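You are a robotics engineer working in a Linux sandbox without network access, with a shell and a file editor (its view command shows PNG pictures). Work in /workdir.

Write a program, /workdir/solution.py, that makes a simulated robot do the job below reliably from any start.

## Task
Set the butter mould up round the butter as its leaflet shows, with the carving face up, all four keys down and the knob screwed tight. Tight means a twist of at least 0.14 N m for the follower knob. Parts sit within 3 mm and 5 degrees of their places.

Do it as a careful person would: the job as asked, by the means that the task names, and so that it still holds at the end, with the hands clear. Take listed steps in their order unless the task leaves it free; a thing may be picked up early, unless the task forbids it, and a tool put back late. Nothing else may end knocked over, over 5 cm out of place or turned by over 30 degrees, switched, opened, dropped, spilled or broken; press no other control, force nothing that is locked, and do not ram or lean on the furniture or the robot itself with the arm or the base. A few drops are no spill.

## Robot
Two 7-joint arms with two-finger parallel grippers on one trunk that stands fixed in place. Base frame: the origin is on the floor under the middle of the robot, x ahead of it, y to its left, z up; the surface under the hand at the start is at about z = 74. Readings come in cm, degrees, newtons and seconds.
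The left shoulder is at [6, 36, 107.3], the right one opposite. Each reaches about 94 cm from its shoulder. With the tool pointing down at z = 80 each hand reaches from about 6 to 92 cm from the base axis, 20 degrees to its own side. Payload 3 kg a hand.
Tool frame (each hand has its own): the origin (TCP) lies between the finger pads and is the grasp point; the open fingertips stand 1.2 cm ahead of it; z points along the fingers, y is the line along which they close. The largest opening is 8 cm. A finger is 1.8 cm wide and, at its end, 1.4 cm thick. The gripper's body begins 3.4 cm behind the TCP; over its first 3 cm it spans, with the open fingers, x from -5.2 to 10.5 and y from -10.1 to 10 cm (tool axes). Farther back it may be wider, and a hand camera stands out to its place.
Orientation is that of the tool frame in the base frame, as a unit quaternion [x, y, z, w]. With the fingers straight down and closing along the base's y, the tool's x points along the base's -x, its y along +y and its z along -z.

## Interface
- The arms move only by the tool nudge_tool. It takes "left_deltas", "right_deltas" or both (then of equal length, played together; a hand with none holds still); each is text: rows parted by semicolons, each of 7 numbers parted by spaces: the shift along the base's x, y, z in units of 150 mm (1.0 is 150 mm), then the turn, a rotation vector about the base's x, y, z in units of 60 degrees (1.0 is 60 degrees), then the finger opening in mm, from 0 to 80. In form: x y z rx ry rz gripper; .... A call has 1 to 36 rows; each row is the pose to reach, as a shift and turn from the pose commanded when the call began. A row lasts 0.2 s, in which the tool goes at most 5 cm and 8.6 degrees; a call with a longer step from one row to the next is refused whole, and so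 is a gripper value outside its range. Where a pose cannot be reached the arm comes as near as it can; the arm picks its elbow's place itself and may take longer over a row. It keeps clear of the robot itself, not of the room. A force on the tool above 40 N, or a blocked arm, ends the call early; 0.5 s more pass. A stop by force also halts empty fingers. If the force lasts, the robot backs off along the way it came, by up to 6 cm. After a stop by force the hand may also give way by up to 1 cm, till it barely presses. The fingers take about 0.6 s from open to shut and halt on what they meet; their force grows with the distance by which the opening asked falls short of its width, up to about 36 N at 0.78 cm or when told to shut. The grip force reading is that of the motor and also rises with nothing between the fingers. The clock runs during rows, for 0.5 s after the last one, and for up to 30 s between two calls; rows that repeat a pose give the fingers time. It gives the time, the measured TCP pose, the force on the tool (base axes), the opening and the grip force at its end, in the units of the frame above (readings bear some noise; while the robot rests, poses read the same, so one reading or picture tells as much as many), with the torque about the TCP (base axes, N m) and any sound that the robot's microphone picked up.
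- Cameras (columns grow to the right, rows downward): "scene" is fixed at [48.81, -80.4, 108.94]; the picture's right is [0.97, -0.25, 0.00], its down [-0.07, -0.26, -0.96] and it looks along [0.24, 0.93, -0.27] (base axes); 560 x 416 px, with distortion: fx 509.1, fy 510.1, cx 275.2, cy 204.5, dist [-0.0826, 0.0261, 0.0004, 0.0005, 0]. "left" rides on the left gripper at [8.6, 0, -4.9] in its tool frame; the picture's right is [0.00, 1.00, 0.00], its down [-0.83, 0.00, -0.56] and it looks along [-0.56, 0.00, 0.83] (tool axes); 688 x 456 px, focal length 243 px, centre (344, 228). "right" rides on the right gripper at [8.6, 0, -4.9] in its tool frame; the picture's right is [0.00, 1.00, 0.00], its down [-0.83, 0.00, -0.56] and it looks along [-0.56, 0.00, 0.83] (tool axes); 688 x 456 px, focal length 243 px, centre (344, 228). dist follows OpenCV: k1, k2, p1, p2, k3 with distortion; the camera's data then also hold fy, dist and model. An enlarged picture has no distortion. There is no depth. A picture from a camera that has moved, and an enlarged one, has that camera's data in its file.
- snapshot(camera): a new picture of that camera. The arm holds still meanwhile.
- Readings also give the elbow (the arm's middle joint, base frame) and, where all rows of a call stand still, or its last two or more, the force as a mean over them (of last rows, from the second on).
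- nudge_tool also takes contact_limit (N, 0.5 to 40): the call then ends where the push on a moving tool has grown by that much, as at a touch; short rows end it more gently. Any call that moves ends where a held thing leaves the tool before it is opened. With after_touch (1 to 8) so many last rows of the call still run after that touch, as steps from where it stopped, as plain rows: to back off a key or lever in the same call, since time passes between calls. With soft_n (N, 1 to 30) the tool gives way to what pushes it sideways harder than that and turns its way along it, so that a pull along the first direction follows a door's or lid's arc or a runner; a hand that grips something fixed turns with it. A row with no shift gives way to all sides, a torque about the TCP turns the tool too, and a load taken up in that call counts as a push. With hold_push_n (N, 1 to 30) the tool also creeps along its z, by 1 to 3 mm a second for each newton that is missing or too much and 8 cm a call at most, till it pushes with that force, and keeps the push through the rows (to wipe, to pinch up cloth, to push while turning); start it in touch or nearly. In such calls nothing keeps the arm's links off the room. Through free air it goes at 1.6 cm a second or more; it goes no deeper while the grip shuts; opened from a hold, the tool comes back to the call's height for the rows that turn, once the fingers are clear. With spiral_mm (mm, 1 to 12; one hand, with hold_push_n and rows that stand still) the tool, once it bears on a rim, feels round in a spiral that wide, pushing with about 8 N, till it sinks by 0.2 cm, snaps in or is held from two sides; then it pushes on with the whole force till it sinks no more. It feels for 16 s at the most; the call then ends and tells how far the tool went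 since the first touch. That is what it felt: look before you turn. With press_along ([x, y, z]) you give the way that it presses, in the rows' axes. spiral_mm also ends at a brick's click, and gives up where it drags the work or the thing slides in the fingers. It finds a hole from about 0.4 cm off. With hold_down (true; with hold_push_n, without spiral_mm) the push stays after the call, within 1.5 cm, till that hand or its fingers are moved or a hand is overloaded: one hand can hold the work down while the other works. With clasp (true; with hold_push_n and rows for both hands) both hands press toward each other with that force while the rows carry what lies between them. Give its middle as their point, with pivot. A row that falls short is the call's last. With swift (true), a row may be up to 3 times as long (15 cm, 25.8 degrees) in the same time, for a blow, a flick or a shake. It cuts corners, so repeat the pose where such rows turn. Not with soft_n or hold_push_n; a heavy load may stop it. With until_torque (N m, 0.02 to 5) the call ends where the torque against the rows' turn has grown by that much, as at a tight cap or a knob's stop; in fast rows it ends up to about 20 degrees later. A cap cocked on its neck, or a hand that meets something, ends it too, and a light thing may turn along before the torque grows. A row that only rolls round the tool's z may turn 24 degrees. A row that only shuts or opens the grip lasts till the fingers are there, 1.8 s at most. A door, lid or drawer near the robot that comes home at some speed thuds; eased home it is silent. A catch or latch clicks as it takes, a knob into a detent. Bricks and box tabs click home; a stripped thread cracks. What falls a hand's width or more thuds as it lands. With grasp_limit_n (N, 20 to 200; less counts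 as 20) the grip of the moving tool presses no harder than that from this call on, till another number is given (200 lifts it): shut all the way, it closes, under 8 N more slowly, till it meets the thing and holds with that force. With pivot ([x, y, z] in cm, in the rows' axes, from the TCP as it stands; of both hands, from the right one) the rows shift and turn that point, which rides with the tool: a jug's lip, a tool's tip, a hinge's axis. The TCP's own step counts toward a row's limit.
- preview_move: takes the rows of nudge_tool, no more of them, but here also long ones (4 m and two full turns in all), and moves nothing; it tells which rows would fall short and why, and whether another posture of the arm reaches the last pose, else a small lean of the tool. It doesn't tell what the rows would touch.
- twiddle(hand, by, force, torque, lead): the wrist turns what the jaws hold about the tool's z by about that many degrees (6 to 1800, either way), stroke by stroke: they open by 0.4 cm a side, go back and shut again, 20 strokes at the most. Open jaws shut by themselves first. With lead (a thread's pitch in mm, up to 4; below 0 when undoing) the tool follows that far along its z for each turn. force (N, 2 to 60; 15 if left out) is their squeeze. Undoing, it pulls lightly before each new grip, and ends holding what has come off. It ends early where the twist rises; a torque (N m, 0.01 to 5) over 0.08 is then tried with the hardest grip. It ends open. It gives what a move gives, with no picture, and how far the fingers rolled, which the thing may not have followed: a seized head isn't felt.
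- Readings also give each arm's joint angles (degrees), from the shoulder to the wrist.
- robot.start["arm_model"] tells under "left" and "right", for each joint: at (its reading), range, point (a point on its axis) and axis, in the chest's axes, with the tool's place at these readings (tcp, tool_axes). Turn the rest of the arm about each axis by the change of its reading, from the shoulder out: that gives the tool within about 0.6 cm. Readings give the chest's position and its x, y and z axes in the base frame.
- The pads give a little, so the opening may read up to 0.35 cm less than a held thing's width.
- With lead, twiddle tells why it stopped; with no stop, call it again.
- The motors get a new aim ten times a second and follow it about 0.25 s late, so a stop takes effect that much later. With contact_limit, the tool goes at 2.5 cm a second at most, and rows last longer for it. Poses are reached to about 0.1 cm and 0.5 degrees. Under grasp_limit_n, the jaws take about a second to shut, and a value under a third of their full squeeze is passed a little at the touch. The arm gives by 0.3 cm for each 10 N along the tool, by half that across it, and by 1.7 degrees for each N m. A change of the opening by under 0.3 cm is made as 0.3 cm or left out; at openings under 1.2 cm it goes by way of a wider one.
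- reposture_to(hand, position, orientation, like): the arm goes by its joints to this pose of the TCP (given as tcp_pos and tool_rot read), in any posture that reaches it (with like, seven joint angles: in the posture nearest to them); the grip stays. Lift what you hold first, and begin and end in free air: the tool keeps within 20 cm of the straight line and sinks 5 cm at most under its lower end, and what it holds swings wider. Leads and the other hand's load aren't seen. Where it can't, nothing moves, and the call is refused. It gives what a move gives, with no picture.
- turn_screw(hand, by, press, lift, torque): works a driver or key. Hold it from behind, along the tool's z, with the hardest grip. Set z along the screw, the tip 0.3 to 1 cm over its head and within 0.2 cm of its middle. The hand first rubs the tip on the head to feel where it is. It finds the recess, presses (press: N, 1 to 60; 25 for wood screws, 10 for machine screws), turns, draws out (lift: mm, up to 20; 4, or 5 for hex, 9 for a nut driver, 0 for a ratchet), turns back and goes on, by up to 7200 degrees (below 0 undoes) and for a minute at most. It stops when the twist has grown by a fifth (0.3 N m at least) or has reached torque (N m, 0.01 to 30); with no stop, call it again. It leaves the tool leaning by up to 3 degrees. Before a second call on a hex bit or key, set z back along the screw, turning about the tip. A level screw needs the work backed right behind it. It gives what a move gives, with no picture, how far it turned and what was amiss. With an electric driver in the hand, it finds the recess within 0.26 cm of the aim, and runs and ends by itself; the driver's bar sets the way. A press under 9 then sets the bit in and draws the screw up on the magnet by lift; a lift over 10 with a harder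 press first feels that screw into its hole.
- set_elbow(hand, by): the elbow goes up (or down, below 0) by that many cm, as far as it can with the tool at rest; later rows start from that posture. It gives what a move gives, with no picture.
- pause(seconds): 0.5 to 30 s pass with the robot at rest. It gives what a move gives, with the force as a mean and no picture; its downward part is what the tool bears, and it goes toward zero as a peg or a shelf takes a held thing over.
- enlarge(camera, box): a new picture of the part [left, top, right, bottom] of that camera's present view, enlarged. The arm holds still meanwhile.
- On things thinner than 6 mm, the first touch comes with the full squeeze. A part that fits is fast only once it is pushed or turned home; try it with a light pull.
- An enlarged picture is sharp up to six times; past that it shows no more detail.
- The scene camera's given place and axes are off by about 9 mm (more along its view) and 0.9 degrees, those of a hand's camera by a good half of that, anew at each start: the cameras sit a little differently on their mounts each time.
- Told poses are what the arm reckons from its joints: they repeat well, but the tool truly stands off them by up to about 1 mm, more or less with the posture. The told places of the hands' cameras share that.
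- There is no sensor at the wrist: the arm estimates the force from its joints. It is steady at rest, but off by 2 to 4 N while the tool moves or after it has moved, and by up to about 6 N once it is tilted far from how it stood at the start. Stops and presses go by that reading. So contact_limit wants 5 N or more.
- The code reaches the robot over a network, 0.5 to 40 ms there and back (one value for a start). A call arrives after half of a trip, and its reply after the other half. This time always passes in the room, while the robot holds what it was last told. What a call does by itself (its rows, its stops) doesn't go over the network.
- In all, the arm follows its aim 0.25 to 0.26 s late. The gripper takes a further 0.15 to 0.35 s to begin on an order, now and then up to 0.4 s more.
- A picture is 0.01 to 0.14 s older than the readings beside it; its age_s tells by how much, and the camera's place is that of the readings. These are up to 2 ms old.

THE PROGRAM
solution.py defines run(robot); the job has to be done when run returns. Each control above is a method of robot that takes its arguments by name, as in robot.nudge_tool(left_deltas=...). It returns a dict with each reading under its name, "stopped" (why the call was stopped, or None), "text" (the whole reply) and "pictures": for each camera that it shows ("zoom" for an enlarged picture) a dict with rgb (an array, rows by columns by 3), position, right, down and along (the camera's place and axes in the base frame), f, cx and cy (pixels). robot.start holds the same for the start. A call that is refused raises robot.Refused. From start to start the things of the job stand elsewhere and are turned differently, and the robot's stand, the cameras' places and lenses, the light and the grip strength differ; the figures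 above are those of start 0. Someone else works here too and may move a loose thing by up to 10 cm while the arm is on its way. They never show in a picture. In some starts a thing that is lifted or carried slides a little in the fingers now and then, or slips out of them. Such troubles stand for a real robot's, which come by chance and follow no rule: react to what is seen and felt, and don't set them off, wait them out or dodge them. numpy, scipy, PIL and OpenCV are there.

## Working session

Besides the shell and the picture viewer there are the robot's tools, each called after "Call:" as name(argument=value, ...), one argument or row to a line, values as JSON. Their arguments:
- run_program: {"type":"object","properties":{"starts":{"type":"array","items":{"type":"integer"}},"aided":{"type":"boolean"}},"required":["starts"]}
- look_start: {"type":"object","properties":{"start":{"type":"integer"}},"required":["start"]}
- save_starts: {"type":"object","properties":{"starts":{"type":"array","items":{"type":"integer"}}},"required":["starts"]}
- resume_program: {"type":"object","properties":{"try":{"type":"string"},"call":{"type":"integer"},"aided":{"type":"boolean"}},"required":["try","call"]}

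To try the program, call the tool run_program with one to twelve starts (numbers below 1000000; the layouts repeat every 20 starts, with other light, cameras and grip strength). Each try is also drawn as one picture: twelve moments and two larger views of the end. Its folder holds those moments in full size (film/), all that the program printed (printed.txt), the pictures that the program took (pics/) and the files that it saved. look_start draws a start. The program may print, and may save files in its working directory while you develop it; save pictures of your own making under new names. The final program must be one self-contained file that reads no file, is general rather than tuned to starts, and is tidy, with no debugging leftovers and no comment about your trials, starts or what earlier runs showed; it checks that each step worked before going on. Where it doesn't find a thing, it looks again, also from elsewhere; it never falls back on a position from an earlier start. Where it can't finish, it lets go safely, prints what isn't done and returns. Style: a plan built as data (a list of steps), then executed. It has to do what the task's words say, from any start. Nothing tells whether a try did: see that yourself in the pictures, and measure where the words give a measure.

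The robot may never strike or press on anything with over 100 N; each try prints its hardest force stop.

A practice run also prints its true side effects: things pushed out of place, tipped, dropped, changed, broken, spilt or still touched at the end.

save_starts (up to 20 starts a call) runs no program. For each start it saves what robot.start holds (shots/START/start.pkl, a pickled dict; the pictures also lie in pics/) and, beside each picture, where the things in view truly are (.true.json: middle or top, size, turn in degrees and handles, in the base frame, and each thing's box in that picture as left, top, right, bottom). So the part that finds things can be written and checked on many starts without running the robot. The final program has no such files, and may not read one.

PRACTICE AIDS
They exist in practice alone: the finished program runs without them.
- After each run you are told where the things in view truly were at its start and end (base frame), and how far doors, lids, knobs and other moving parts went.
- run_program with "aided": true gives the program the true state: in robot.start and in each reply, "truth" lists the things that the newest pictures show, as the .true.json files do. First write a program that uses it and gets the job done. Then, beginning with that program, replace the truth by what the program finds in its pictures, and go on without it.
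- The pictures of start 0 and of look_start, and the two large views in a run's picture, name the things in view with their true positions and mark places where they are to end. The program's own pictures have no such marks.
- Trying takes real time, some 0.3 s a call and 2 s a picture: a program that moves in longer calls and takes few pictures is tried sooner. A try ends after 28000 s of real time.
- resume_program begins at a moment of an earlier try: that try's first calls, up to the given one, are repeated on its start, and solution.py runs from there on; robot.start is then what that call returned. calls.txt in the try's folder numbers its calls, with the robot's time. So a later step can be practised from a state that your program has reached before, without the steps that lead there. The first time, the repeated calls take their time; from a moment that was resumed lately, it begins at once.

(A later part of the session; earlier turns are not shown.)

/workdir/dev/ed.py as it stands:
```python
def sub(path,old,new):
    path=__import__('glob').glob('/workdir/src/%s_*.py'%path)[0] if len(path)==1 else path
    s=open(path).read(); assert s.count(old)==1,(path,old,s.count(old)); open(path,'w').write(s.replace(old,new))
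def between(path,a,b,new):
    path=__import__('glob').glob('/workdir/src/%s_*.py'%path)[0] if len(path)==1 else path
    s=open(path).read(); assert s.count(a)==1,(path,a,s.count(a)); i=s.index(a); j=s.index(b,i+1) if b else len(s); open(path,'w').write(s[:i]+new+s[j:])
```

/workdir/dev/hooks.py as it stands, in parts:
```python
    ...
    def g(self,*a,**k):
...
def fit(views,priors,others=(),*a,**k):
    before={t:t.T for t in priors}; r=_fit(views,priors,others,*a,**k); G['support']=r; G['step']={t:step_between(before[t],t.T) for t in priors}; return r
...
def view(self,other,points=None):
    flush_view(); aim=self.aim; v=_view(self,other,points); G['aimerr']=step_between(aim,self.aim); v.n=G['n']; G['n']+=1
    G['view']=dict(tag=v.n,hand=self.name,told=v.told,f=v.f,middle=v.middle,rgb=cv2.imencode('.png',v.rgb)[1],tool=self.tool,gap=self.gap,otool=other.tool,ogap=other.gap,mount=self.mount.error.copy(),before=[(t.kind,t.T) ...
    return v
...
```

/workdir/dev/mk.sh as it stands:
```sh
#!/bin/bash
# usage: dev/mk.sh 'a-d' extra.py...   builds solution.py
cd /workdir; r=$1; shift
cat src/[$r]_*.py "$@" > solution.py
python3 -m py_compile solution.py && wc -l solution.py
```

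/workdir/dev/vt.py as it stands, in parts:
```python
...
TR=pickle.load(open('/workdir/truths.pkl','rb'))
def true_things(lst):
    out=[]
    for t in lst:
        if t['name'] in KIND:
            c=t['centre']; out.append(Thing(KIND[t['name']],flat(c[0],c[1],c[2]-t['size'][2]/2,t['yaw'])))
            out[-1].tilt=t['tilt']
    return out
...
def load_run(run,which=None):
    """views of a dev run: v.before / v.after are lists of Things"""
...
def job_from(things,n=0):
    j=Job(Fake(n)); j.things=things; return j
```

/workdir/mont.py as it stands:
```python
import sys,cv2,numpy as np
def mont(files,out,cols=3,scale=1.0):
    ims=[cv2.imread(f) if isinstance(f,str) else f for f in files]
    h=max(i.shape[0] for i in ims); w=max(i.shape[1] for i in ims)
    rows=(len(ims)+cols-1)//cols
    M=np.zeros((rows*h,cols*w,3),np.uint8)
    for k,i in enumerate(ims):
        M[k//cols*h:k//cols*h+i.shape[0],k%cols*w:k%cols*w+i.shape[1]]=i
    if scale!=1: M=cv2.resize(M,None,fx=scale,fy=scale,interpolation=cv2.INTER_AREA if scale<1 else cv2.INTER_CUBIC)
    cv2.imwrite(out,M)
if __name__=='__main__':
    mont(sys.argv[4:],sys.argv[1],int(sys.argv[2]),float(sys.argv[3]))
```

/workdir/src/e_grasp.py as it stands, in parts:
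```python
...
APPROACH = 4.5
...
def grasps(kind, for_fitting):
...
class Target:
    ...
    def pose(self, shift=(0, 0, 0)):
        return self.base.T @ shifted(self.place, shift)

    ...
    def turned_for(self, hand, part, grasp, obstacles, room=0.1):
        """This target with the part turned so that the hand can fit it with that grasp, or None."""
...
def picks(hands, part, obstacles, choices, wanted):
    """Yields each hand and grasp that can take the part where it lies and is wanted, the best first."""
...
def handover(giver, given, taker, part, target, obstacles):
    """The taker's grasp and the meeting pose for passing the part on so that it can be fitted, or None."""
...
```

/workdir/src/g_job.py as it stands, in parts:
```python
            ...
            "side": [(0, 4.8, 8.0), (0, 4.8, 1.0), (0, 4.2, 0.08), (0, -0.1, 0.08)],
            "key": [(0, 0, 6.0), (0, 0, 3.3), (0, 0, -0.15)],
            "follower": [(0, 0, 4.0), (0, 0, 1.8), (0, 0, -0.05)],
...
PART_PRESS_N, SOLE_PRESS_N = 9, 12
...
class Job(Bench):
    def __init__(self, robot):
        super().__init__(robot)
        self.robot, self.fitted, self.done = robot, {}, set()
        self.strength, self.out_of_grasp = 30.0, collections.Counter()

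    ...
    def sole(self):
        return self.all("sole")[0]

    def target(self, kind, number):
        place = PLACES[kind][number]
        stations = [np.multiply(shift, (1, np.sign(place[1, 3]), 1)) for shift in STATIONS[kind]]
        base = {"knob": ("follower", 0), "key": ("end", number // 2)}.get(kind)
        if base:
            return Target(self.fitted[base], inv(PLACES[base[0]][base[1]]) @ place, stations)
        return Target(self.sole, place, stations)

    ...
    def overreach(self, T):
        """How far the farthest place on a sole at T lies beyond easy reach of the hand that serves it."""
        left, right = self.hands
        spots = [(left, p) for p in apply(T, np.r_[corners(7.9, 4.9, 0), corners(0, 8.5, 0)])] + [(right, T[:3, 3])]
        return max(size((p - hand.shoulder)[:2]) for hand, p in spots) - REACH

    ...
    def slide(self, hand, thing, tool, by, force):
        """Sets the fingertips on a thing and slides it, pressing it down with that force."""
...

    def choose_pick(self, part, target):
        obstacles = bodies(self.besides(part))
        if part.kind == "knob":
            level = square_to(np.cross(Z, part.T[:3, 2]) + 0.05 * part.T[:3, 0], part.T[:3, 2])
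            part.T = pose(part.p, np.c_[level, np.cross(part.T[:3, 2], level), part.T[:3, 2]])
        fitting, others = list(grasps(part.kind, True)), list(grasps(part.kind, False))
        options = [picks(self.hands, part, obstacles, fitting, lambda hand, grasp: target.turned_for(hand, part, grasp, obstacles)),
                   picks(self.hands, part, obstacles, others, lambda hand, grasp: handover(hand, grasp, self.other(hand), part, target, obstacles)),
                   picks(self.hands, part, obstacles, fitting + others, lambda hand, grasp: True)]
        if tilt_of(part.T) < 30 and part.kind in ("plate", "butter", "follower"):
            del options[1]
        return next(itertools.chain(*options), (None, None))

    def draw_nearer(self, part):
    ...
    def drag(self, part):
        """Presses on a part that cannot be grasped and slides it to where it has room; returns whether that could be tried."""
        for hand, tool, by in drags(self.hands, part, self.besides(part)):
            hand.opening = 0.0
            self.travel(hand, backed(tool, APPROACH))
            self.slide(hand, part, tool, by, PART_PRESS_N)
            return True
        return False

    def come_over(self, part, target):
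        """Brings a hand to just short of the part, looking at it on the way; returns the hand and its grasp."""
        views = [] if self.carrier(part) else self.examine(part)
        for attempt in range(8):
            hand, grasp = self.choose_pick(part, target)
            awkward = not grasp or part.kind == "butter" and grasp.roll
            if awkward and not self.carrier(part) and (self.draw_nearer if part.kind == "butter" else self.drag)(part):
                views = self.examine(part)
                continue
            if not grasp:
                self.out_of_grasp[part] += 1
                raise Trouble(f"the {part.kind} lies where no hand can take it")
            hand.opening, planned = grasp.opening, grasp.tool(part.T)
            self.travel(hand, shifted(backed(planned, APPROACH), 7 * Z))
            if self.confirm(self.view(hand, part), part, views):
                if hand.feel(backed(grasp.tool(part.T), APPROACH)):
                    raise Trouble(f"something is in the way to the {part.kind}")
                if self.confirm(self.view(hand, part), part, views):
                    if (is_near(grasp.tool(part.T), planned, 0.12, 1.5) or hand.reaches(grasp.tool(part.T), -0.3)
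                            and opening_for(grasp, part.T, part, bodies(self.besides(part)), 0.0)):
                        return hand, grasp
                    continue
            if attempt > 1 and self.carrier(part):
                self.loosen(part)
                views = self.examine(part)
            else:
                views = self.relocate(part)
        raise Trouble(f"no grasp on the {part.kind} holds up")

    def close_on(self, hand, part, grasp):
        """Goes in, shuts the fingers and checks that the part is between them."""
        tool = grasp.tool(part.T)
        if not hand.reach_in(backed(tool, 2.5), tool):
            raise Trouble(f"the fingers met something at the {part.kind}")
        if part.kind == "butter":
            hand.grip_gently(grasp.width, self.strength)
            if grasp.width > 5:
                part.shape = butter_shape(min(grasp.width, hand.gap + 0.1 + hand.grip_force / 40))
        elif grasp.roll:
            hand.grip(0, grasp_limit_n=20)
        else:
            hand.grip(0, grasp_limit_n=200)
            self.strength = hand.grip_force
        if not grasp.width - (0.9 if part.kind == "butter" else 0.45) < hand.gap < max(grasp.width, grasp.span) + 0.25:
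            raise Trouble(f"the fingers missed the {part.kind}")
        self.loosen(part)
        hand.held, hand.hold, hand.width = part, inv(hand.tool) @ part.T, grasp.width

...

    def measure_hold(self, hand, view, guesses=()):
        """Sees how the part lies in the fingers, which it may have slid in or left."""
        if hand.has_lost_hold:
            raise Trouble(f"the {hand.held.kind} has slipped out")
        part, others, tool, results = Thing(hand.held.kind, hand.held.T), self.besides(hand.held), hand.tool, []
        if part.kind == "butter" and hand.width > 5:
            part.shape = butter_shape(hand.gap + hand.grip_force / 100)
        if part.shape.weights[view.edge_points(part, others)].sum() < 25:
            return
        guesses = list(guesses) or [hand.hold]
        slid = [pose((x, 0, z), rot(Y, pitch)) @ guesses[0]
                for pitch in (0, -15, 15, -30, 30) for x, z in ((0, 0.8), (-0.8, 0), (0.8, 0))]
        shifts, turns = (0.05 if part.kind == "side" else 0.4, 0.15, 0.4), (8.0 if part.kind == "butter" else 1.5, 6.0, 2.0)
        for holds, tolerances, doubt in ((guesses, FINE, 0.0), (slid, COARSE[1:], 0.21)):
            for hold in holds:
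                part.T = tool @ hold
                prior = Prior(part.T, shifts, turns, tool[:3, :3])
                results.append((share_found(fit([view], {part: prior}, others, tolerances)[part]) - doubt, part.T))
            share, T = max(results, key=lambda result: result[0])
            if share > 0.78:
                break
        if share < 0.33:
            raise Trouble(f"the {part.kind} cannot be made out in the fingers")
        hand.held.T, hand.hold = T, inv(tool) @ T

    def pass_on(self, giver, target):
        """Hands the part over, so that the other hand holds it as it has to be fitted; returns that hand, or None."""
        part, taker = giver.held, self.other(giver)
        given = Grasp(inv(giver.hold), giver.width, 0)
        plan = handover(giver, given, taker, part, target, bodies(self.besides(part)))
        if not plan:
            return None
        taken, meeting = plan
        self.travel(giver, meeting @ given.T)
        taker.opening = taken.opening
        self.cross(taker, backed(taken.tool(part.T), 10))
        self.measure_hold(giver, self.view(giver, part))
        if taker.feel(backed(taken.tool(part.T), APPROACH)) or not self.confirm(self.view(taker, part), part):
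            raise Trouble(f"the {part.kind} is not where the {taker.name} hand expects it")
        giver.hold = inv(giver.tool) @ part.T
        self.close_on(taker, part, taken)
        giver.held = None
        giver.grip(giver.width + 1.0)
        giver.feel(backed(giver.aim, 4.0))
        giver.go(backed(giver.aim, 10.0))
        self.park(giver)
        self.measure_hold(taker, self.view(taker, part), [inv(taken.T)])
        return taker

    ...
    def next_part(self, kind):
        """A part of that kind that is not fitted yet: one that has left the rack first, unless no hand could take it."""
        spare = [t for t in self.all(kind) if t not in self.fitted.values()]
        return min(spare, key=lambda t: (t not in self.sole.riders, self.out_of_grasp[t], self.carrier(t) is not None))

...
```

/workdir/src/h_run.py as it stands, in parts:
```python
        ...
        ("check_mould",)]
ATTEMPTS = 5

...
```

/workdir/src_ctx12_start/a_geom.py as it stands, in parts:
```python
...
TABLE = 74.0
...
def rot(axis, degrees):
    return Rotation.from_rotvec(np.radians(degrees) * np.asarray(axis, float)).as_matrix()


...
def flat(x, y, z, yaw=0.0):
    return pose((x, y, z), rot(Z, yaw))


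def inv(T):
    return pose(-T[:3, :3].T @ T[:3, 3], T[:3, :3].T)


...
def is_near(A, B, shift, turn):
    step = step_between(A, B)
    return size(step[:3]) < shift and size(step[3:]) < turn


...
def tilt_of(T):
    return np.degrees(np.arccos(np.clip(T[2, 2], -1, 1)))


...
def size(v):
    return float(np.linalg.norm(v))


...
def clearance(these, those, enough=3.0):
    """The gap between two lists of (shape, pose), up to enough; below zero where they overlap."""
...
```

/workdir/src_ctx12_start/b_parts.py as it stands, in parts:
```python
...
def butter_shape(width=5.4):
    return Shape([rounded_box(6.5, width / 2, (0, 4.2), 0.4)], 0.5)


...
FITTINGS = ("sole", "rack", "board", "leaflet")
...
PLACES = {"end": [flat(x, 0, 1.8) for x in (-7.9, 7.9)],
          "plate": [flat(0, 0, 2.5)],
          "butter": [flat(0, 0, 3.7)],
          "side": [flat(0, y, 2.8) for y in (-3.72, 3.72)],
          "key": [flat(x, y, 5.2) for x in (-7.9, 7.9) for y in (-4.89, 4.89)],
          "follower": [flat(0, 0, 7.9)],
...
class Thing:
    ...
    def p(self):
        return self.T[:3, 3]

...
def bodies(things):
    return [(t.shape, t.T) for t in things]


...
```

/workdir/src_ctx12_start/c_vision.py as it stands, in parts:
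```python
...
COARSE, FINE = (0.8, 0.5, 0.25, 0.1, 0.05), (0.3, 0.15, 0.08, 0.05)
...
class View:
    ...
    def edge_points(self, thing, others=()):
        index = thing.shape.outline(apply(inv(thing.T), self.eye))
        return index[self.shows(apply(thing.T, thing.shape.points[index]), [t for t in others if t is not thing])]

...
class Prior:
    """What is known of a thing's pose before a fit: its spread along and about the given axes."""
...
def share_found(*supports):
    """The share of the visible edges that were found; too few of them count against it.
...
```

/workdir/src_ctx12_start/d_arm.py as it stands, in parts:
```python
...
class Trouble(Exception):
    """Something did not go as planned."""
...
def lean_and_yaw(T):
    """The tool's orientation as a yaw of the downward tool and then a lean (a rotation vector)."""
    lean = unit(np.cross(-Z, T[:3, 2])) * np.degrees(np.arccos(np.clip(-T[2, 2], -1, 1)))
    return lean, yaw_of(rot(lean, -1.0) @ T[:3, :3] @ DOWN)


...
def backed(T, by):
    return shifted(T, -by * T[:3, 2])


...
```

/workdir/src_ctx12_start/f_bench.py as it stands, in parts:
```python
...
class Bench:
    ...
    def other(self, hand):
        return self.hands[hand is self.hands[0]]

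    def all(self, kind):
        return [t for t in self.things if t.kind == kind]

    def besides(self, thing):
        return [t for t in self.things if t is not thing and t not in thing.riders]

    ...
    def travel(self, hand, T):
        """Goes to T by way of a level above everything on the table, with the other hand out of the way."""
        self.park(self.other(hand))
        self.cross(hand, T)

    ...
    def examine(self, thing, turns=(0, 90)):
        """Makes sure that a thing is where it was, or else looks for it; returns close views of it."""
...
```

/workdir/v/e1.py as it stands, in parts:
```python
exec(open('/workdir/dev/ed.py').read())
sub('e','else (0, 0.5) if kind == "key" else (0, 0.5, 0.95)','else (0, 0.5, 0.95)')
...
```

```bash
cd /workdir; export OMP_NUM_THREADS=1 OPENBLAS_NUM_THREADS=1; cat > v/e.py <<'E'
exec(open('/workdir/dev/ed.py').read())
between('g','    def measure_hold(self, hand, view, guesses=()):','    def pass_on(self, giver, target):','''    def measure_hold(self, hand, view, guesses=()):
        """Sees how the part lies in the fingers, which it may have slid in or left.

        The less a fit moves it, the more that fit is favoured. A key shows so few edges that it is first held nearly still.
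        """
        if hand.has_lost_hold:
            raise Trouble(f"the {hand.held.kind} has slipped out")
        part, others, tool = Thing(hand.held.kind, hand.held.T), self.besides(hand.held), hand.tool
        if part.kind == "butter" and hand.width > 5:
            part.shape = butter_shape(hand.gap + hand.grip_force / 100)
        if part.shape.weights[view.edge_points(part, others)].sum() < 25:
            return
        guesses = list(guesses) or [hand.hold]
        slid = [pose((x, 0, z), rot(Y, pitch)) @ guesses[0]
                for pitch in (0, -15, 15, -30, 30) for x, z in ((0, 0.8), (-0.8, 0), (0.8, 0))]
        still = (0.05, 0.15, 0.05), (1.5, 0.7, 2.0)
        loose = (0.05 if part.kind == "side" else 0.4, 0.15, 0.4), (8.0 if part.kind == "butter" else 1.5, 6.0, 2.0)
        trials = [(guesses, still, FINE[1:], 0.075), (guesses, loose, FINE, 0.0), (slid, loose, COARSE[1:], -0.2)]
        merit, T = -np.inf, None
        for holds, spreads, tolerances, favour in trials[part.kind != "key":]:
            for hold in holds:
                if merit < 1 + favour:
                    part.T = tool @ hold
                    support = fit([view], {part: Prior(part.T, *spreads, tool[:3, :3])}, others, tolerances)[part]
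                    merit, T = max((merit, T), (share_found(support) + favour, part.T), key=lambda result: result[0])
        if merit < 0.33:
            raise Trouble(f"the {part.kind} cannot be made out in the fingers")
        hand.held.T, hand.hold = T, inv(tool) @ T

''')
sub('g','"key": [(0, 0, 6.0), (0, 0, 3.3)','"key": [(0, 1.0, 6.0), (0, 0, 3.3)')
sub('g','''        self.strength, self.out_of_grasp = 30.0, collections.Counter()''','''        self.strength, self.out_of_grasp, self.blocked = 30.0, collections.Counter(), []''')
sub('g','''        return next(itertools.chain(*options), (None, None))
''','''        for hand, grasp in itertools.chain(*options):
            if sum(is_near(grasp.tool(part.T), T, 3.0, 25) for T in self.blocked) < 2:
                return hand, grasp
        return None, None
''')
sub('g','''    def choose_pick(self, part, target):
''','''    def choose_pick(self, part, target):
        """A hand and a grasp: one that fits the part if there is any, and none that has been blocked twice."""
''')
sub('g','''            hand.opening = 0.0
            self.travel(hand, backed(tool, APPROACH))
            self.slide(hand, part, tool, by, PART_PRESS_N)
''','''            beneath = [t for t in self.things if t.kind in ("rack", "sole") and clearance(bodies([part]), bodies([t])) < 0.3]
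            hand.opening = 0.0
            self.travel(hand, backed(tool, APPROACH))
            self.slide(hand, part, tool, by, PART_PRESS_N)
            for thing in beneath:
                self.examine(thing)
''')
sub('g','''            awkward = not grasp or part.kind == "butter" and grasp.roll
''','''            self.out_of_grasp[part] += not grasp
            awkward = part.kind == "butter" and grasp.roll if grasp else self.out_of_grasp[self.next_part(part.kind)]
''')
sub('g','''                self.out_of_grasp[part] += 1
''','')
sub('g','''                    raise Trouble(f"something is in the way to the {part.kind}")''','''                    self.blocked.append(planned)
                    raise Trouble(f"something is in the way to the {part.kind}")''')
sub('g','''            raise Trouble(f"the fingers met something at the {part.kind}")''','''            self.blocked.append(tool)
            raise Trouble(f"the fingers met something at the {part.kind}")''')
sub('g','''        """Brings a hand to just short of the part, looking at it on the way; returns the hand and its grasp."""''','''        """Brings a hand to just short of the part, looking at it on the way; returns the hand and its grasp.

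        A part that lies awkwardly is slid to a better place, unless another of its kind can be tried first.
        """''')
sub('h','ATTEMPTS = 5','ATTEMPTS = 7')
E
python3 v/e.py; cat > v/t1.py <<'E'
exec(open('/workdir/dev/vt.py').read())
vs=load_run('073_start188',[82])
v=vs[82]; j=job_from(v.after,8); 
part=[t for t in j.all('side') if tilt_of(t.T)>45][0]; other=[t for t in j.all('side') if t is not part][0]
other.T=j.sole.T@PLACES['side'][0]
t=time.time(); h,g=j.choose_pick(part,j.target('side',1)); print(h.name,g.T[:3,2:].T,g.opening,g.roll,time.time()-t)
print(handover(h,g,j.other(h),part,j.target('side',1),bodies(j.besides(part))) is not None)
E
python3 v/t1.py; head -c 1500 dev/cover.py
```

```text
left [[ 0.   -1.    0.  ]
 [-4.5   0.95  3.2 ]] 8.0 0 1.8974840641021729
True
"""cover.py SEED [kinds|indices]: which dropped poses the planner can take"""
import sys; argv=sys.argv; sys.argv=argv[:1]
exec(open('/workdir/dev/vt.py').read())
DS={'__name__':'x'}; exec(open('/workdir/dev/dropsim.py').read(),DS)
def case(d):
    j=job_from([Thing(k,T) for k,T in d['things']],d['layout']); part=j.things[d['i']]
    j.fitted={('follower',0):j.all('follower')[0],('end',0):j.all('end')[0],('end',1):j.all('end')[1]}
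    return j,part,j.target(d['kind'],d['n'])
def plausible(j,part):
    c=min(clearance(bodies([part]),bodies(j.besides(part))),lowest(bodies([part]))-TABLE); return -0.25<c<0.15
def load(seed): return pickle.load(open('/workdir/v/drops%s.pkl'%seed,'rb'))
if __name__=='__main__' and len(argv)>1:
    sel=argv[2].split(',') if len(argv)>2 else None
    for i,d in enumerate(load(argv[1])):
        if sel and d['kind'] not in sel and str(i) not in sel: continue
        j,part,target=case(d)
        if not plausible(j,part): continue
        t0=time.process_time(); h,g=j.choose_pick(part,target); ob=bodies(j.besides(part))
        if g: r='FIT' if target.turned_for(h,part,g,ob) and g.T[2,2]<-0.7 else 'PASS' if handover(h,g,j.other(h),part,target,ob) else 'LAY'
        elif part.kind=='butter': r='HOOK' if next(hooks(j.hands,part,j.besides(part)),None) else 'NONE'
        else:
            r='NONE'
            for n in range(4):
                dr=next(drags(j.hands,part,j.besides(part)),None)
                if not dr: break
                T=shifted(par
```

```bash
cd /workdir; export OMP_NUM_THREADS=1 OPENBLAS_NUM_THREADS=1; cat > v/t6.py <<'E'
exec(open('/workdir/dev/vt.py').read())
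rng=np.random.default_rng(1); n=0; res=collections.Counter()
while n<25:
    s=rng.integers(20); th=true_things(TR[s]); j=job_from(th,s); sole=j.sole
    sole.T=flat(rng.uniform(55,72),sole.p[1]+rng.uniform(-6,6),TABLE,rng.uniform(0,180))
    if not 0.1<j.overreach(sole.T)<0.5 or clearance(bodies([sole]),bodies([t for t in j.besides(sole) if t.kind in FITTINGS]))<0: continue
    n+=1
    for k in('end','side'):
        for i,t in enumerate(j.all(k)): t.T=sole.T@PLACES[k][i]; j.fitted[k,i]=t
    for num in range(4):
        key=j.all('key')[num]; tg=j.target('key',num); ob=bodies(j.besides(key))
        h,g=next(picks(j.hands,key,ob,list(grasps('key',True)),lambda h,g:tg.turned_for(h,key,g,ob)),(None,None))
        res[(h.name,g.width,round(size(lean_and_yaw(g.tool(key.T))[0]))) if h else None]+=1
print(res)
E
timeout 550 python3 v/t6.py
```

```text
Counter({('left', 2.2, 0): 86, ('left', 2.2, 4): 14})
```

```bash
cd /workdir; dev/mk.sh a-h dev/hooks.py
```

```text
2132 solution.py
```

Call:
run_program(
  starts=[188,202,204,205,207,209,211,212,213,215],
  aided=true,
)

```text
start 188: the program ran to its end; ended at 1063 s after 506 calls; force stops 0; side effects: bm butter broken; picture: runs/074_start188/film.png
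truly, at the start (base frame, cm): mould sole middle [67.6, -1.6, 75.4], turned -87.0 degrees; mould end middle [60.6, 35.1, 78.5], turned -92.0 degrees; mould side middle [72.2, 25.6, 78.0], turned -92.0 degrees; mould end middle [60.4, 29.1, 78.5], turned -92.0 degrees; mould side middle [77.7, 25.4, 78.0], turned -92.0 degrees; mould key middle [65.6, 22.4, 77.2], turned -92.0 degrees; mould key middle [65.3, 16.4, 77.2], turned -92.0 degrees; mould key middle [60.6, 22.6, 77.2], turned -92.0 degrees; mould key middle [60.3, 16.6, 77.2], turned -92.0 degrees; carved print plate middle [67.7, -35.9, 75.8], turned 80.0 degrees; butter block middle [78.8, -28.6, 77.4], turned 94.0 degrees; mould follower middle [52.2, -30.2, 76.8], turned -115.0 degrees; follower knob middle [45.8, 24.6, 75.6], turned -160.0 degrees; mould parts board middle [67.1, -28.3, 74.6], turned -85.0 degrees; mould rack middle [65.7, 25.9, 74.9], turned -92.0 degrees; striped shirt middle [67.2, 54.6, 77.0], its own corners (two of the hem, then the upper outer ends) [[68.3, 51.4, 74.9], [69.0, 54.0, 74.1], [75.8, 60.4, 74.1], [57.2, 51.9, 74.2]], the middle of its top edge [65.5, 58.9, 74.2], 21% lying open
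truly, at the end (base frame, cm): mould sole middle [63.1, -2.6, 75.4], turned -87.0 degrees; mould end middle [62.7, 5.3, 79.5], turned 92.0 degrees; mould side middle [66.9, -2.4, 80.0], turned -88.0 degrees; mould end middle [63.4, -10.5, 79.5], turned 93.0 degrees; mould side middle [59.2, -2.7, 80.0], turned -88.0 degrees; mould key middle [57.8, 5.2, 82.0], turned 92.0 degrees; mould key middle [67.7, 5.5, 82.0], turned -88.0 degrees; mould key middle [58.5, -10.7, 82.0], turned 92.0 degrees; mould key middle [68.3, -10.3, 82.0], turned -88.0 degrees; carved print plate middle [63.1, -2.7, 77.1], turned 93.0 degrees; butter block middle [63.1, -2.7, 79.8], turned 92.0 degrees; mould follower middle [63.0, -2.5, 83.5], turned -86.0 degrees; follower knob middle [63.0, -2.5, 86.7], turned 171.0 degrees; striped shirt middle [67.2, 54.6, 77.0], its own corners (two of the hem, then the upper outer ends) [[68.3, 51.4, 74.9], [69.0, 54.0, 74.1], [75.8, 60.4, 74.1], [57.2, 51.9, 74.2]], the middle of its top edge [65.5, 58.9, 74.2], 21% lying open; mould parts board middle [67.1, -28.3, 74.6], turned -85.0 degrees; mould rack middle [65.7, 25.7, 74.9], turned -92.0 degrees
The mould is set up.

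start 202: the program ran to its end; ended at 1225 s after 585 calls; force stops 0; side effects: none; picture: runs/074_start202/film.png
truly, at the start (base frame, cm): mould sole middle [74.1, -0.3, 75.4], turned -100.0 degrees; mould end middle [66.6, 37.2, 78.5], turned -92.0 degrees; mould side middle [78.3, 27.8, 78.0], turned -92.0 degrees; mould end middle [66.4, 31.2, 78.5], turned -92.0 degrees; mould side middle [83.8, 27.6, 78.0], turned -92.0 degrees; mould key middle [71.7, 24.5, 77.2], turned -92.0 degrees; mould key middle [71.5, 18.5, 77.2], turned -92.0 degrees; mould key middle [66.7, 24.7, 77.2], turned -92.0 degrees; mould key middle [66.5, 18.7, 77.2], turned -92.0 degrees; carved print plate middle [69.1, -35.7, 75.8], turned -27.0 degrees; butter block middle [87.9, -25.2, 76.8], turned 91.0 degrees; mould follower middle [52.5, -29.9, 76.4], turned -11.0 degrees; follower knob middle [59.7, 19.0, 77.6], turned -74.0 degrees; mould parts board middle [71.4, -27.5, 74.6], turned -89.0 degrees; mould rack middle [71.8, 28.0, 74.9], turned -92.0 degrees; striped shirt middle [72.2, 54.6, 77.0], its own corners (two of the hem, then the upper outer ends) [[73.3, 51.4, 74.9], [74.0, 54.0, 74.1], [80.8, 60.4, 74.1], [62.2, 51.9, 74.2]], the middle of its top edge [70.5, 58.9, 74.2], 21% lying open
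truly, at the end (base frame, cm): mould sole middle [65.6, -0.6, 75.4], turned -100.0 degrees; mould end middle [67.0, 7.1, 79.5], turned 80.0 degrees; mould side middle [69.3, -1.3, 80.0], turned -101.0 degrees; mould end middle [64.1, -8.4, 79.5], turned 79.0 degrees; mould side middle [61.8, 0.1, 80.0], turned -101.0 degrees; mould key middle [62.2, 8.1, 82.0], turned 79.0 degrees; mould key middle [71.9, 6.2, 82.0], turned -101.0 degrees; mould key middle [59.3, -7.5, 82.0], turned 79.0 degrees; mould key middle [69.0, -9.3, 82.0], turned -101.0 degrees; carved print plate middle [65.6, -0.7, 77.1], turned -100.0 degrees; butter block middle [65.6, -0.6, 79.8], turned 80.0 degrees; mould follower middle [65.6, -0.6, 83.5], turned -99.0 degrees; follower knob middle [65.6, -0.6, 86.7], turned 153.0 degrees; striped shirt middle [72.2, 54.6, 77.0], its own corners (two of the hem, then the upper outer ends) [[73.3, 51.4, 74.9], [74.0, 54.0, 74.1], [80.8, 60.4, 74.1], [62.2, 51.9, 74.2]], the middle of its top edge [70.5, 58.9, 74.2], 21% lying open; mould rack middle [71.8, 28.0, 74.9], turned -92.0 degrees; mould parts board middle [71.4, -27.5, 74.6], turned -88.0 degrees
fit part butter 0: the butter lies where no hand can take it
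The mould is set up.

start 204: the program ran to its end; ended at 953 s after 441 calls; force stops 0; side effects: none; picture: runs/074_start204/film.png
truly, at the start (base frame, cm): mould sole middle [69.1, -0.3, 75.4], turned -86.0 degrees; mould end middle [62.7, 38.7, 78.5], turned -99.0 degrees; mould side middle [73.2, 28.0, 78.0], turned -99.0 degrees; mould end middle [61.8, 32.8, 78.5], turned -99.0 degrees; mould side middle [78.6, 27.1, 78.0], turned -99.0 degrees; mould key middle [66.2, 25.5, 77.2], turned -99.0 degrees; mould key middle [65.3, 19.6, 77.2], turned -99.0 degrees; mould key middle [61.3, 26.3, 77.2], turned -99.0 degrees; mould key middle [60.4, 20.3, 77.2], turned -99.0 degrees; carved print plate middle [67.7, -22.3, 75.8], turned 93.0 degrees; butter block middle [78.1, -30.5, 77.4], turned 77.0 degrees; mould follower middle [54.5, -31.3, 76.8], turned -122.0 degrees; follower knob middle [49.5, 34.3, 75.7], turned -153.0 degrees; mould rack middle [66.8, 28.9, 74.9], turned -99.0 degrees; mould parts board middle [66.4, -25.5, 74.6], turned -88.0 degrees; striped shirt middle [67.2, 54.6, 77.0], its own corners (two of the hem, then the upper outer ends) [[68.3, 51.4, 74.9], [69.0, 54.0, 74.1], [75.8, 60.4, 74.1], [57.2, 51.9, 74.2]], the middle of its top edge [65.5, 58.9, 74.2], 21% lying open
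truly, at the end (base frame, cm): mould sole middle [64.4, -0.7, 75.4], turned -86.0 degrees; mould end middle [63.9, 7.3, 79.5], turned -86.0 degrees; mould side middle [68.2, -0.4, 80.0], turned -87.0 degrees; mould end middle [64.9, -8.6, 79.5], turned 93.0 degrees; mould side middle [60.6, -0.8, 80.0], turned -87.0 degrees; mould key middle [59.0, 6.9, 82.0], turned 93.0 degrees; mould key middle [68.9, 7.6, 82.0], turned -87.0 degrees; mould key middle [60.0, -8.8, 82.0], turned 93.0 degrees; mould key middle [69.8, -8.3, 82.0], turned -87.0 degrees; carved print plate middle [64.4, -0.7, 77.1], turned 94.0 degrees; butter block middle [64.5, -0.7, 79.8], turned 94.0 degrees; mould follower middle [64.4, -0.5, 83.5], turned -85.0 degrees; follower knob middle [64.4, -0.5, 86.7], turned -47.0 degrees; striped shirt middle [67.2, 54.6, 77.0], its own corners (two of the hem, then the upper outer ends) [[68.3, 51.4, 74.9], [69.0, 54.0, 74.1], [75.8, 60.4, 74.1], [57.2, 51.9, 74.2]], the middle of its top edge [65.5, 58.9, 74.2], 21% lying open; mould rack middle [66.8, 28.8, 74.9], turned -99.0 degrees; mould parts board middle [66.4, -25.5, 74.6], turned -88.0 degrees
The mould is set up.

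start 205: the program ran to its end; ended at 940 s after 426 calls; force stops 0; side effects: none; picture: runs/074_start205/film.png
truly, at the start (base frame, cm): mould sole middle [72.1, -8.1, 75.4], turned -88.0 degrees; mould end middle [65.5, 31.0, 78.5], turned -90.0 degrees; mould side middle [77.5, 22.0, 78.0], turned -90.0 degrees; mould end middle [65.5, 25.0, 78.5], turned -90.0 degrees; mould side middle [83.0, 22.0, 78.0], turned -90.0 degrees; mould key middle [71.0, 18.5, 77.2], turned -90.0 degrees; mould key middle [71.0, 12.5, 77.2], turned -90.0 degrees; mould key middle [66.0, 18.5, 77.2], turned -90.0 degrees; mould key middle [66.0, 12.5, 77.2], turned -90.0 degrees; carved print plate middle [73.4, -36.3, 75.8], turned -81.0 degrees; butter block middle [83.2, -34.7, 77.4], turned -81.0 degrees; mould follower middle [54.1, -31.1, 76.4], turned 34.0 degrees; follower knob middle [52.0, 16.8, 75.7], turned -127.0 degrees; mould rack middle [71.0, 22.0, 74.9], turned -90.0 degrees; mould parts board middle [73.4, -36.3, 74.6], turned -81.0 degrees
truly, at the end (base frame, cm): mould sole middle [59.3, -6.9, 75.4], turned -88.0 degrees; mould end middle [59.1, 1.0, 79.5], turned 91.0 degrees; mould side middle [63.2, -6.8, 80.0], turned -89.0 degrees; mould end middle [59.5, -14.8, 79.5], turned -89.0 degrees; mould side middle [55.5, -7.0, 80.0], turned -89.0 degrees; mould key middle [54.2, 0.9, 82.0], turned 91.0 degrees; mould key middle [64.1, 1.1, 82.0], turned -89.0 degrees; mould key middle [54.6, -14.9, 82.0], turned 91.0 degrees; mould key middle [64.5, -14.7, 82.0], turned -89.0 degrees; carved print plate middle [59.3, -6.9, 77.1], turned -88.0 degrees; butter block middle [59.3, -6.9, 79.8], turned -88.0 degrees; mould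 follower middle [59.3, -6.8, 83.5], turned 92.0 degrees; follower knob middle [59.3, -6.8, 86.7], turned -59.0 degrees; striped shirt middle [72.2, 49.6, 77.0], its own corners (two of the hem, then the upper outer ends) [[73.3, 46.4, 74.9], [74.0, 49.0, 74.1], [80.8, 55.4, 74.1], [62.2, 46.9, 74.2]], the middle of its top edge [70.5, 53.9, 74.2], 21% lying open; mould parts board middle [73.4, -36.3, 74.6], turned -81.0 degrees; mould rack middle [71.0, 21.9, 74.9], turned -90.0 degrees
The mould is set up.

start 207: the program ran to its end; ended at 921 s after 414 calls; force stops 0; side effects: none; picture: runs/074_start207/film.png
truly, at the start (base frame, cm): mould sole middle [79.4, -5.7, 75.4], turned -13.0 degrees; mould end middle [70.2, 30.7, 78.5], turned -89.0 degrees; mould side middle [82.2, 21.8, 78.0], turned -89.0 degrees; mould end middle [70.2, 24.7, 78.5], turned -89.0 degrees; mould side middle [87.7, 21.8, 78.0], turned -89.0 degrees; mould key middle [75.8, 18.2, 77.2], turned -89.0 degrees; mould key middle [75.8, 12.2, 77.2], turned -89.0 degrees; mould key middle [70.8, 18.2, 77.2], turned -89.0 degrees; mould key middle [70.8, 12.2, 77.2], turned -89.0 degrees; carved print plate middle [75.0, -33.8, 75.8], turned -83.0 degrees; butter block middle [86.8, -34.4, 77.4], turned 119.0 degrees; mould follower middle [58.8, -30.3, 76.5], turned 41.0 degrees; follower knob middle [62.9, 17.1, 77.6], turned 86.0 degrees; mould rack middle [75.7, 21.7, 74.9], turned -89.0 degrees; mould parts board middle [75.9, -31.1, 74.6], turned -89.0 degrees; striped shirt middle [77.2, 49.6, 77.0], its own corners (two of the hem, then the upper outer ends) [[78.3, 46.4, 74.9], [79.0, 49.0, 74.1], [85.8, 55.4, 74.1], [67.2, 46.8, 74.2]], the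 middle of its top edge [75.5, 53.9, 74.2], 21% lying open
truly, at the end (base frame, cm): mould sole middle [62.1, -3.8, 75.4], turned -11.0 degrees; mould end middle [54.4, -2.2, 79.5], turned -12.0 degrees; mould side middle [62.9, 0.0, 80.0], turned -12.0 degrees; mould end middle [69.9, -5.4, 79.5], turned -12.0 degrees; mould side middle [61.4, -7.5, 80.0], turned -12.0 degrees; mould key middle [53.4, -7.0, 82.0], turned -12.0 degrees; mould key middle [55.4, 2.6, 82.0], turned -12.0 degrees; mould key middle [68.9, -10.2, 82.0], turned -12.0 degrees; mould key middle [70.9, -0.6, 82.0], turned -12.0 degrees; butter block middle [62.1, -3.8, 79.8], turned -11.0 degrees; mould follower middle [62.2, -3.8, 83.5], turned -11.0 degrees; follower knob middle [62.2, -3.8, 86.7], turned -15.0 degrees; striped shirt middle [77.2, 49.6, 77.0], its own corners (two of the hem, then the upper outer ends) [[78.3, 46.4, 74.9], [79.0, 49.0, 74.1], [85.8, 55.4, 74.1], [67.2, 46.8, 74.2]], the middle of its top edge [75.5, 53.9, 74.2], 21% lying open; mould parts board middle [75.9, -31.1, 74.6], turned -89.0 degrees
The mould is set up.

start 209: the program ran to its end; ended at 1011 s after 448 calls; force stops 0; side effects: none; picture: runs/074_start209/film.png
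truly, at the start (base frame, cm): mould sole middle [76.8, -2.6, 75.4], turned -91.0 degrees; mould end middle [71.3, 36.7, 78.5], turned -94.0 degrees; mould side middle [82.7, 26.9, 78.0], turned -94.0 degrees; mould end middle [70.9, 30.7, 78.5], turned -94.0 degrees; mould side middle [88.1, 26.5, 78.0], turned -94.0 degrees; mould key middle [75.9, 23.8, 77.2], turned -94.0 degrees; mould key middle [75.5, 17.8, 77.2], turned -94.0 degrees; mould key middle [70.9, 24.2, 77.2], turned -94.0 degrees; mould key middle [70.5, 18.2, 77.2], turned -94.0 degrees; carved print plate middle [76.9, -34.5, 75.8], turned -102.0 degrees; butter block middle [87.8, -20.0, 77.4], turned -8.0 degrees; mould follower middle [59.1, -24.9, 76.5], turned 54.0 degrees; follower knob middle [64.7, 25.3, 77.6], turned -79.0 degrees; mould rack middle [76.2, 27.3, 74.9], turned -94.0 degrees; striped shirt middle [77.1, 54.6, 77.0], its own corners (two of the hem, then the upper outer ends) [[78.3, 51.4, 74.9], [79.0, 54.0, 74.1], [85.8, 60.4, 74.1], [67.2, 51.9, 74.2]], the middle of its top edge [75.5, 59.0, 74.2], 21% lying open; mould parts board middle [75.9, -26.6, 74.6], turned -92.0 degrees
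truly, at the end (base frame, cm): mould sole middle [65.2, -0.5, 75.4], turned -91.0 degrees; mould end middle [65.4, 7.4, 79.5], turned 88.0 degrees; mould side middle [69.0, -0.7, 80.0], turned -91.0 degrees; mould end middle [65.0, -8.4, 79.5], turned 89.0 degrees; mould side middle [61.4, -0.5, 80.0], turned -92.0 degrees; mould key middle [60.5, 7.5, 82.0], turned 88.0 degrees; mould key middle [70.3, 7.2, 82.0], turned -91.0 degrees; mould key middle [60.0, -8.3, 82.0], turned 88.0 degrees; mould key middle [69.9, -8.5, 82.0], turned -91.0 degrees; butter block middle [65.2, -0.3, 79.8], turned -91.0 degrees; mould follower middle [65.2, -0.6, 83.5], turned 90.0 degrees; follower knob middle [65.2, -0.6, 86.7], turned 165.0 degrees; striped shirt middle [77.1, 54.6, 77.0], its own corners (two of the hem, then the upper outer ends) [[78.3, 51.4, 74.9], [79.0, 54.0, 74.1], [85.8, 60.4, 74.1], [67.2, 51.9, 74.2]], the middle of its top edge [75.5, 59.0, 74.2], 21% lying open; mould rack middle [77.0, 27.2, 74.9], turned -93.0 degrees; mould parts board middle [75.9, -26.6, 74.6], turned -92.0 degrees
fit part end 1: the left hand met something on its way down
The mould is set up.

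start 211: the program ran to its end; ended at 1035 s after 453 calls; force stops 0; side effects: none; picture: runs/074_start211/film.png
truly, at the start (base frame, cm): mould sole middle [75.0, -15.6, 75.4], turned -2.0 degrees; mould end middle [73.0, 25.5, 78.5], turned -99.0 degrees; mould side middle [83.5, 14.8, 78.0], turned -99.0 degrees; mould end middle [72.1, 19.6, 78.5], turned -99.0 degrees; mould side middle [88.9, 14.0, 78.0], turned -99.0 degrees; mould key middle [76.5, 12.3, 77.2], turned -99.0 degrees; mould key middle [75.6, 6.4, 77.2], turned -99.0 degrees; mould key middle [71.6, 13.1, 77.2], turned -99.0 degrees; mould key middle [70.7, 7.2, 77.2], turned -99.0 degrees; carved print plate middle [76.0, -36.0, 75.8], turned -90.0 degrees; butter block middle [88.5, -35.9, 77.4], turned 45.0 degrees; mould follower middle [57.6, -41.0, 76.4], turned 55.0 degrees; follower knob middle [58.4, 10.4, 75.7], turned 152.0 degrees; mould parts board middle [76.0, -36.0, 74.6], turned -90.0 degrees; mould rack middle [77.1, 15.8, 74.9], turned -99.0 degrees; striped shirt middle [77.2, 44.6, 77.0], its own corners (two of the hem, then the upper outer ends) [[78.3, 41.4, 74.9], [79.0, 44.0, 74.1], [85.8, 50.4, 74.1], [67.2, 41.8, 74.2]], the middle of its top edge [75.5, 48.9, 74.2], 21% lying open
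truly, at the end (base frame, cm): mould sole middle [57.8, -9.7, 75.4], turned -1.0 degrees; mould end middle [49.9, -9.6, 79.5], turned -1.0 degrees; mould side middle [57.9, -5.9, 80.0], turned -1.0 degrees; mould end middle [65.7, -9.9, 79.5], turned -1.0 degrees; mould side middle [57.8, -13.5, 80.0], turned -1.0 degrees; mould key middle [49.9, -14.5, 82.0], turned -1.0 degrees; mould key middle [50.0, -4.7, 82.0], turned 179.0 degrees; mould key middle [65.7, -14.8, 82.0], turned -1.0 degrees; mould key middle [65.8, -4.9, 82.0], turned -1.0 degrees; butter block middle [57.9, -9.7, 79.8], turned -1.0 degrees; mould follower middle [57.9, -9.8, 83.5], turned -1.0 degrees; follower knob middle [57.9, -9.8, 86.7], turned -19.0 degrees; striped shirt middle [77.2, 44.6, 77.0], its own corners (two of the hem, then the upper outer ends) [[78.3, 41.4, 74.9], [79.0, 44.0, 74.1], [85.8, 50.4, 74.1], [67.2, 41.8, 74.2]], the middle of its top edge [75.5, 48.9, 74.2], 21% lying open; mould parts board middle [76.0, -36.0, 74.6], turned -90.0 degrees
The mould is set up.

start 212: the program ran to its end; ended at 1075 s after 594 calls; force stops 0; side effects: none; picture: runs/074_start212/film.png
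truly, at the start (base frame, cm): mould sole middle [72.9, 0.5, 75.4], turned 8.0 degrees; mould end middle [70.3, 36.6, 78.5], turned -85.0 degrees; mould side middle [83.0, 28.7, 78.0], turned -85.0 degrees; mould end middle [70.8, 30.6, 78.5], turned -85.0 degrees; mould side middle [88.5, 29.2, 78.0], turned -85.0 degrees; mould key middle [76.8, 24.6, 77.2], turned -85.0 degrees; mould key middle [77.4, 18.7, 77.2], turned -85.0 degrees; mould key middle [71.9, 24.2, 77.2], turned -85.0 degrees; mould key middle [72.4, 18.2, 77.2], turned -85.0 degrees; carved print plate middle [75.7, -31.5, 75.8], turned 113.0 degrees; butter block middle [87.7, -33.0, 77.4], turned -74.0 degrees; mould follower middle [59.1, -23.0, 76.4], turned -103.0 degrees; follower knob middle [54.2, 23.1, 75.7], turned -40.0 degrees; mould parts board middle [76.0, -26.0, 74.6], turned -90.0 degrees; mould rack middle [76.5, 28.1, 74.9], turned -85.0 degrees
truly, at the end (base frame, cm): mould sole middle [66.2, -1.5, 75.4], turned 9.0 degrees; mould end middle [74.0, -0.3, 79.5], turned 9.0 degrees; mould side middle [66.9, -5.2, 80.0], turned 9.0 degrees; mould end middle [58.4, -2.8, 79.5], turned 9.0 degrees; mould side middle [48.9, 12.0, 77.2], turned -180.0 degrees; mould key middle [78.0, 25.2, 77.2], turned -83.0 degrees; mould key middle [78.9, 19.3, 77.2], turned -83.0 degrees; mould key middle [73.0, 24.6, 77.2], turned -83.0 degrees; mould key middle [73.9, 18.7, 77.2], turned -83.0 degrees; carved print plate middle [66.2, -1.5, 77.1], turned 9.0 degrees; butter block middle [66.1, -1.1, 79.8], turned -171.0 degrees; mould follower middle [59.1, -23.0, 76.4], turned -103.0 degrees; follower knob middle [54.2, 23.1, 75.7], turned -40.0 degrees; striped shirt middle [77.2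, 54.6, 77.0], its own corners (two of the hem, then the upper outer ends) [[78.3, 51.4, 74.9], [79.0, 54.0, 74.1], [85.8, 60.4, 74.1], [67.2, 51.8, 74.2]], the middle of its top edge [75.5, 58.9, 74.2], 21% lying open; mould rack middle [77.6, 28.7, 74.9], turned -83.0 degrees; mould parts board middle [76.0, -26.0, 74.6], turned -90.0 degrees
hang on tenons side 1: the side does not go home
hang on tenons side 1: the side does not go home
hang on tenons side 1: the side does not go home
hang on tenons side 1: the side does not go home
hang on tenons side 1: the side does not go home
hang on tenons side 1: the side does not go home
hang on tenons side 1: the side does not go home
Not done: hang on tenons side 1; slide home side 1; fit part key 0; fit part key 1; fit part key 2; fit part key 3; fit part follower 0; fit part knob 0; check mould

start 213: the program ran to its end; ended at 1079 s after 490 calls; force stops 0; side effects: none; picture: runs/074_start213/film.png
truly, at the start (base frame, cm): mould sole middle [63.1, 7.2, 75.4], turned -3.0 degrees; mould end middle [60.0, 42.7, 78.5], turned -86.0 degrees; mould side middle [72.6, 34.5, 78.0], turned -86.0 degrees; mould end middle [60.4, 36.7, 78.5], turned -86.0 degrees; mould side middle [78.1, 34.9, 78.0], turned -86.0 degrees; mould key middle [66.4, 30.6, 77.2], turned -86.0 degrees; mould key middle [66.8, 24.6, 77.2], turned -86.0 degrees; mould key middle [61.4, 30.3, 77.2], turned -86.0 degrees; mould key middle [61.8, 24.3, 77.2], turned -86.0 degrees; carved print plate middle [67.3, -26.5, 75.8], turned 92.0 degrees; butter block middle [81.4, -23.0, 77.2], turned 160.0 degrees; mould follower middle [52.7, -17.6, 76.8], turned -41.0 degrees; follower knob middle [44.8, 22.3, 75.7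], turned -156.0 degrees; mould rack middle [66.1, 34.1, 74.9], turned -86.0 degrees; mould parts board middle [66.0, -21.0, 74.6], turned -90.0 degrees; striped shirt middle [67.2, 59.6, 77.0], its own corners (two of the hem, then the upper outer ends) [[68.3, 56.4, 74.9], [69.0, 59.0, 74.1], [75.8, 65.4, 74.1], [57.2, 56.9, 74.2]], the middle of its top edge [65.5, 63.9, 74.2], 21% lying open
truly, at the end (base frame, cm): mould sole middle [63.1, 7.2, 75.4], turned -3.0 degrees; mould end middle [55.2, 7.7, 79.5], turned -3.0 degrees; mould side middle [63.4, 11.0, 80.0], turned -4.0 degrees; mould end middle [71.0, 6.8, 79.5], turned -3.0 degrees; mould side middle [63.0, 3.4, 80.0], turned -4.0 degrees; mould key middle [55.0, 2.8, 82.0], turned -3.0 degrees; mould key middle [55.5, 12.6, 82.0], turned -4.0 degrees; mould key middle [70.7, 1.9, 82.0], turned -4.0 degrees; mould key middle [71.3, 11.7, 82.0], turned -3.0 degrees; butter block middle [63.1, 7.2, 79.8], turned -3.0 degrees; mould follower middle [63.2, 7.3, 83.5], turned 177.0 degrees; follower knob middle [63.2, 7.3, 86.7], turned 174.0 degrees; mould rack middle [66.1, 34.1, 74.9], turned -86.0 degrees; striped shirt middle [67.2, 59.6, 77.0], its own corners (two of the hem, then the upper outer ends) [[68.3, 56.4, 74.9], [69.0, 59.0, 74.1], [75.8, 65.4, 74.1], [57.2, 56.9, 74.2]], the middle of its top edge [65.5, 63.9, 74.2], 21% lying open; mould parts board middle [66.0, -21.0, 74.6], turned -90.0 degrees
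The mould is set up.

start 215: the program ran to its end; ended at 952 s after 423 calls; force stops 0; side effects: none; picture: runs/074_start215/film.png
truly, at the start (base frame, cm): mould sole middle [72.1, -2.3, 75.4], turned -4.0 degrees; mould end middle [62.0, 35.8, 78.5], turned -93.0 degrees; mould side middle [73.5, 26.2, 78.0], turned -93.0 degrees; mould end middle [61.7, 29.8, 78.5], turned -93.0 degrees; mould side middle [79.0, 26.0, 78.0], turned -93.0 degrees; mould key middle [66.9, 23.1, 77.2], turned -93.0 degrees; mould key middle [66.6, 17.1, 77.2], turned -93.0 degrees; mould key middle [61.9, 23.3, 77.2], turned -93.0 degrees; mould key middle [61.6, 17.3, 77.2], turned -93.0 degrees; carved print plate middle [66.2, -26.8, 75.8], turned -93.0 degrees; butter block middle [82.1, -37.4, 76.8], turned 37.0 degrees; mould follower middle [50.9, -26.4, 76.7], turned -115.0 degrees; follower knob middle [47.0, 25.5, 75.7], turned 79.0 degrees; mould rack middle [67.1, 26.5, 74.9], turned -93.0 degrees; mould parts board middle [66.2, -26.8, 74.6], turned -93.0 degrees; striped shirt middle [67.2, 54.6, 77.0], its own corners (two of the hem, then the upper outer ends) [[68.3, 51.4, 74.9], [69.0, 54.0, 74.1], [75.8, 60.4, 74.1], [57.2, 51.9, 74.2]], the middle of its top edge [65.5, 58.9, 74.2], 21% lying open
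truly, at the end (base frame, cm): mould sole middle [65.7, 3.6, 75.4], turned -4.0 degrees; mould end middle [57.8, 4.2, 79.5], turned -5.0 degrees; mould side middle [66.0, 7.4, 80.0], turned -4.0 degrees; mould end middle [73.6, 3.0, 79.5], turned -5.0 degrees; mould side middle [65.4, -0.2, 80.0], turned -5.0 degrees; mould key middle [57.4, -0.7, 82.0], turned -5.0 degrees; mould key middle [58.1, 9.1, 82.0], turned -5.0 degrees; mould key middle [73.2, -1.9, 82.0], turned -5.0 degrees; mould key middle [73.9, 7.9, 82.0], turned -4.0 degrees; carved print plate middle [65.7, 3.6, 77.1], turned 175.0 degrees; butter block middle [65.7, 3.6, 79.8], turned -4.0 degrees; mould follower middle [65.7, 3.7, 83.5], turned -3.0 degrees; follower knob middle [65.7, 3.7, 86.7], turned -172.0 degrees; striped shirt middle [67.2, 54.6, 77.0], its own corners (two of the hem, then the upper outer ends) [[68.3, 51.4, 74.9], [69.0, 54.0, 74.1], [75.8, 60.4, 74.1], [57.2, 51.9, 74.2]], the middle of its top edge [65.5, 58.9, 74.2], 21% lying open; mould parts board middle [66.2, -26.8, 74.6], turned -93.0 degrees; mould rack middle [67.1, 26.5, 74.9], turned -93.0 degrees
The mould is set up.
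```

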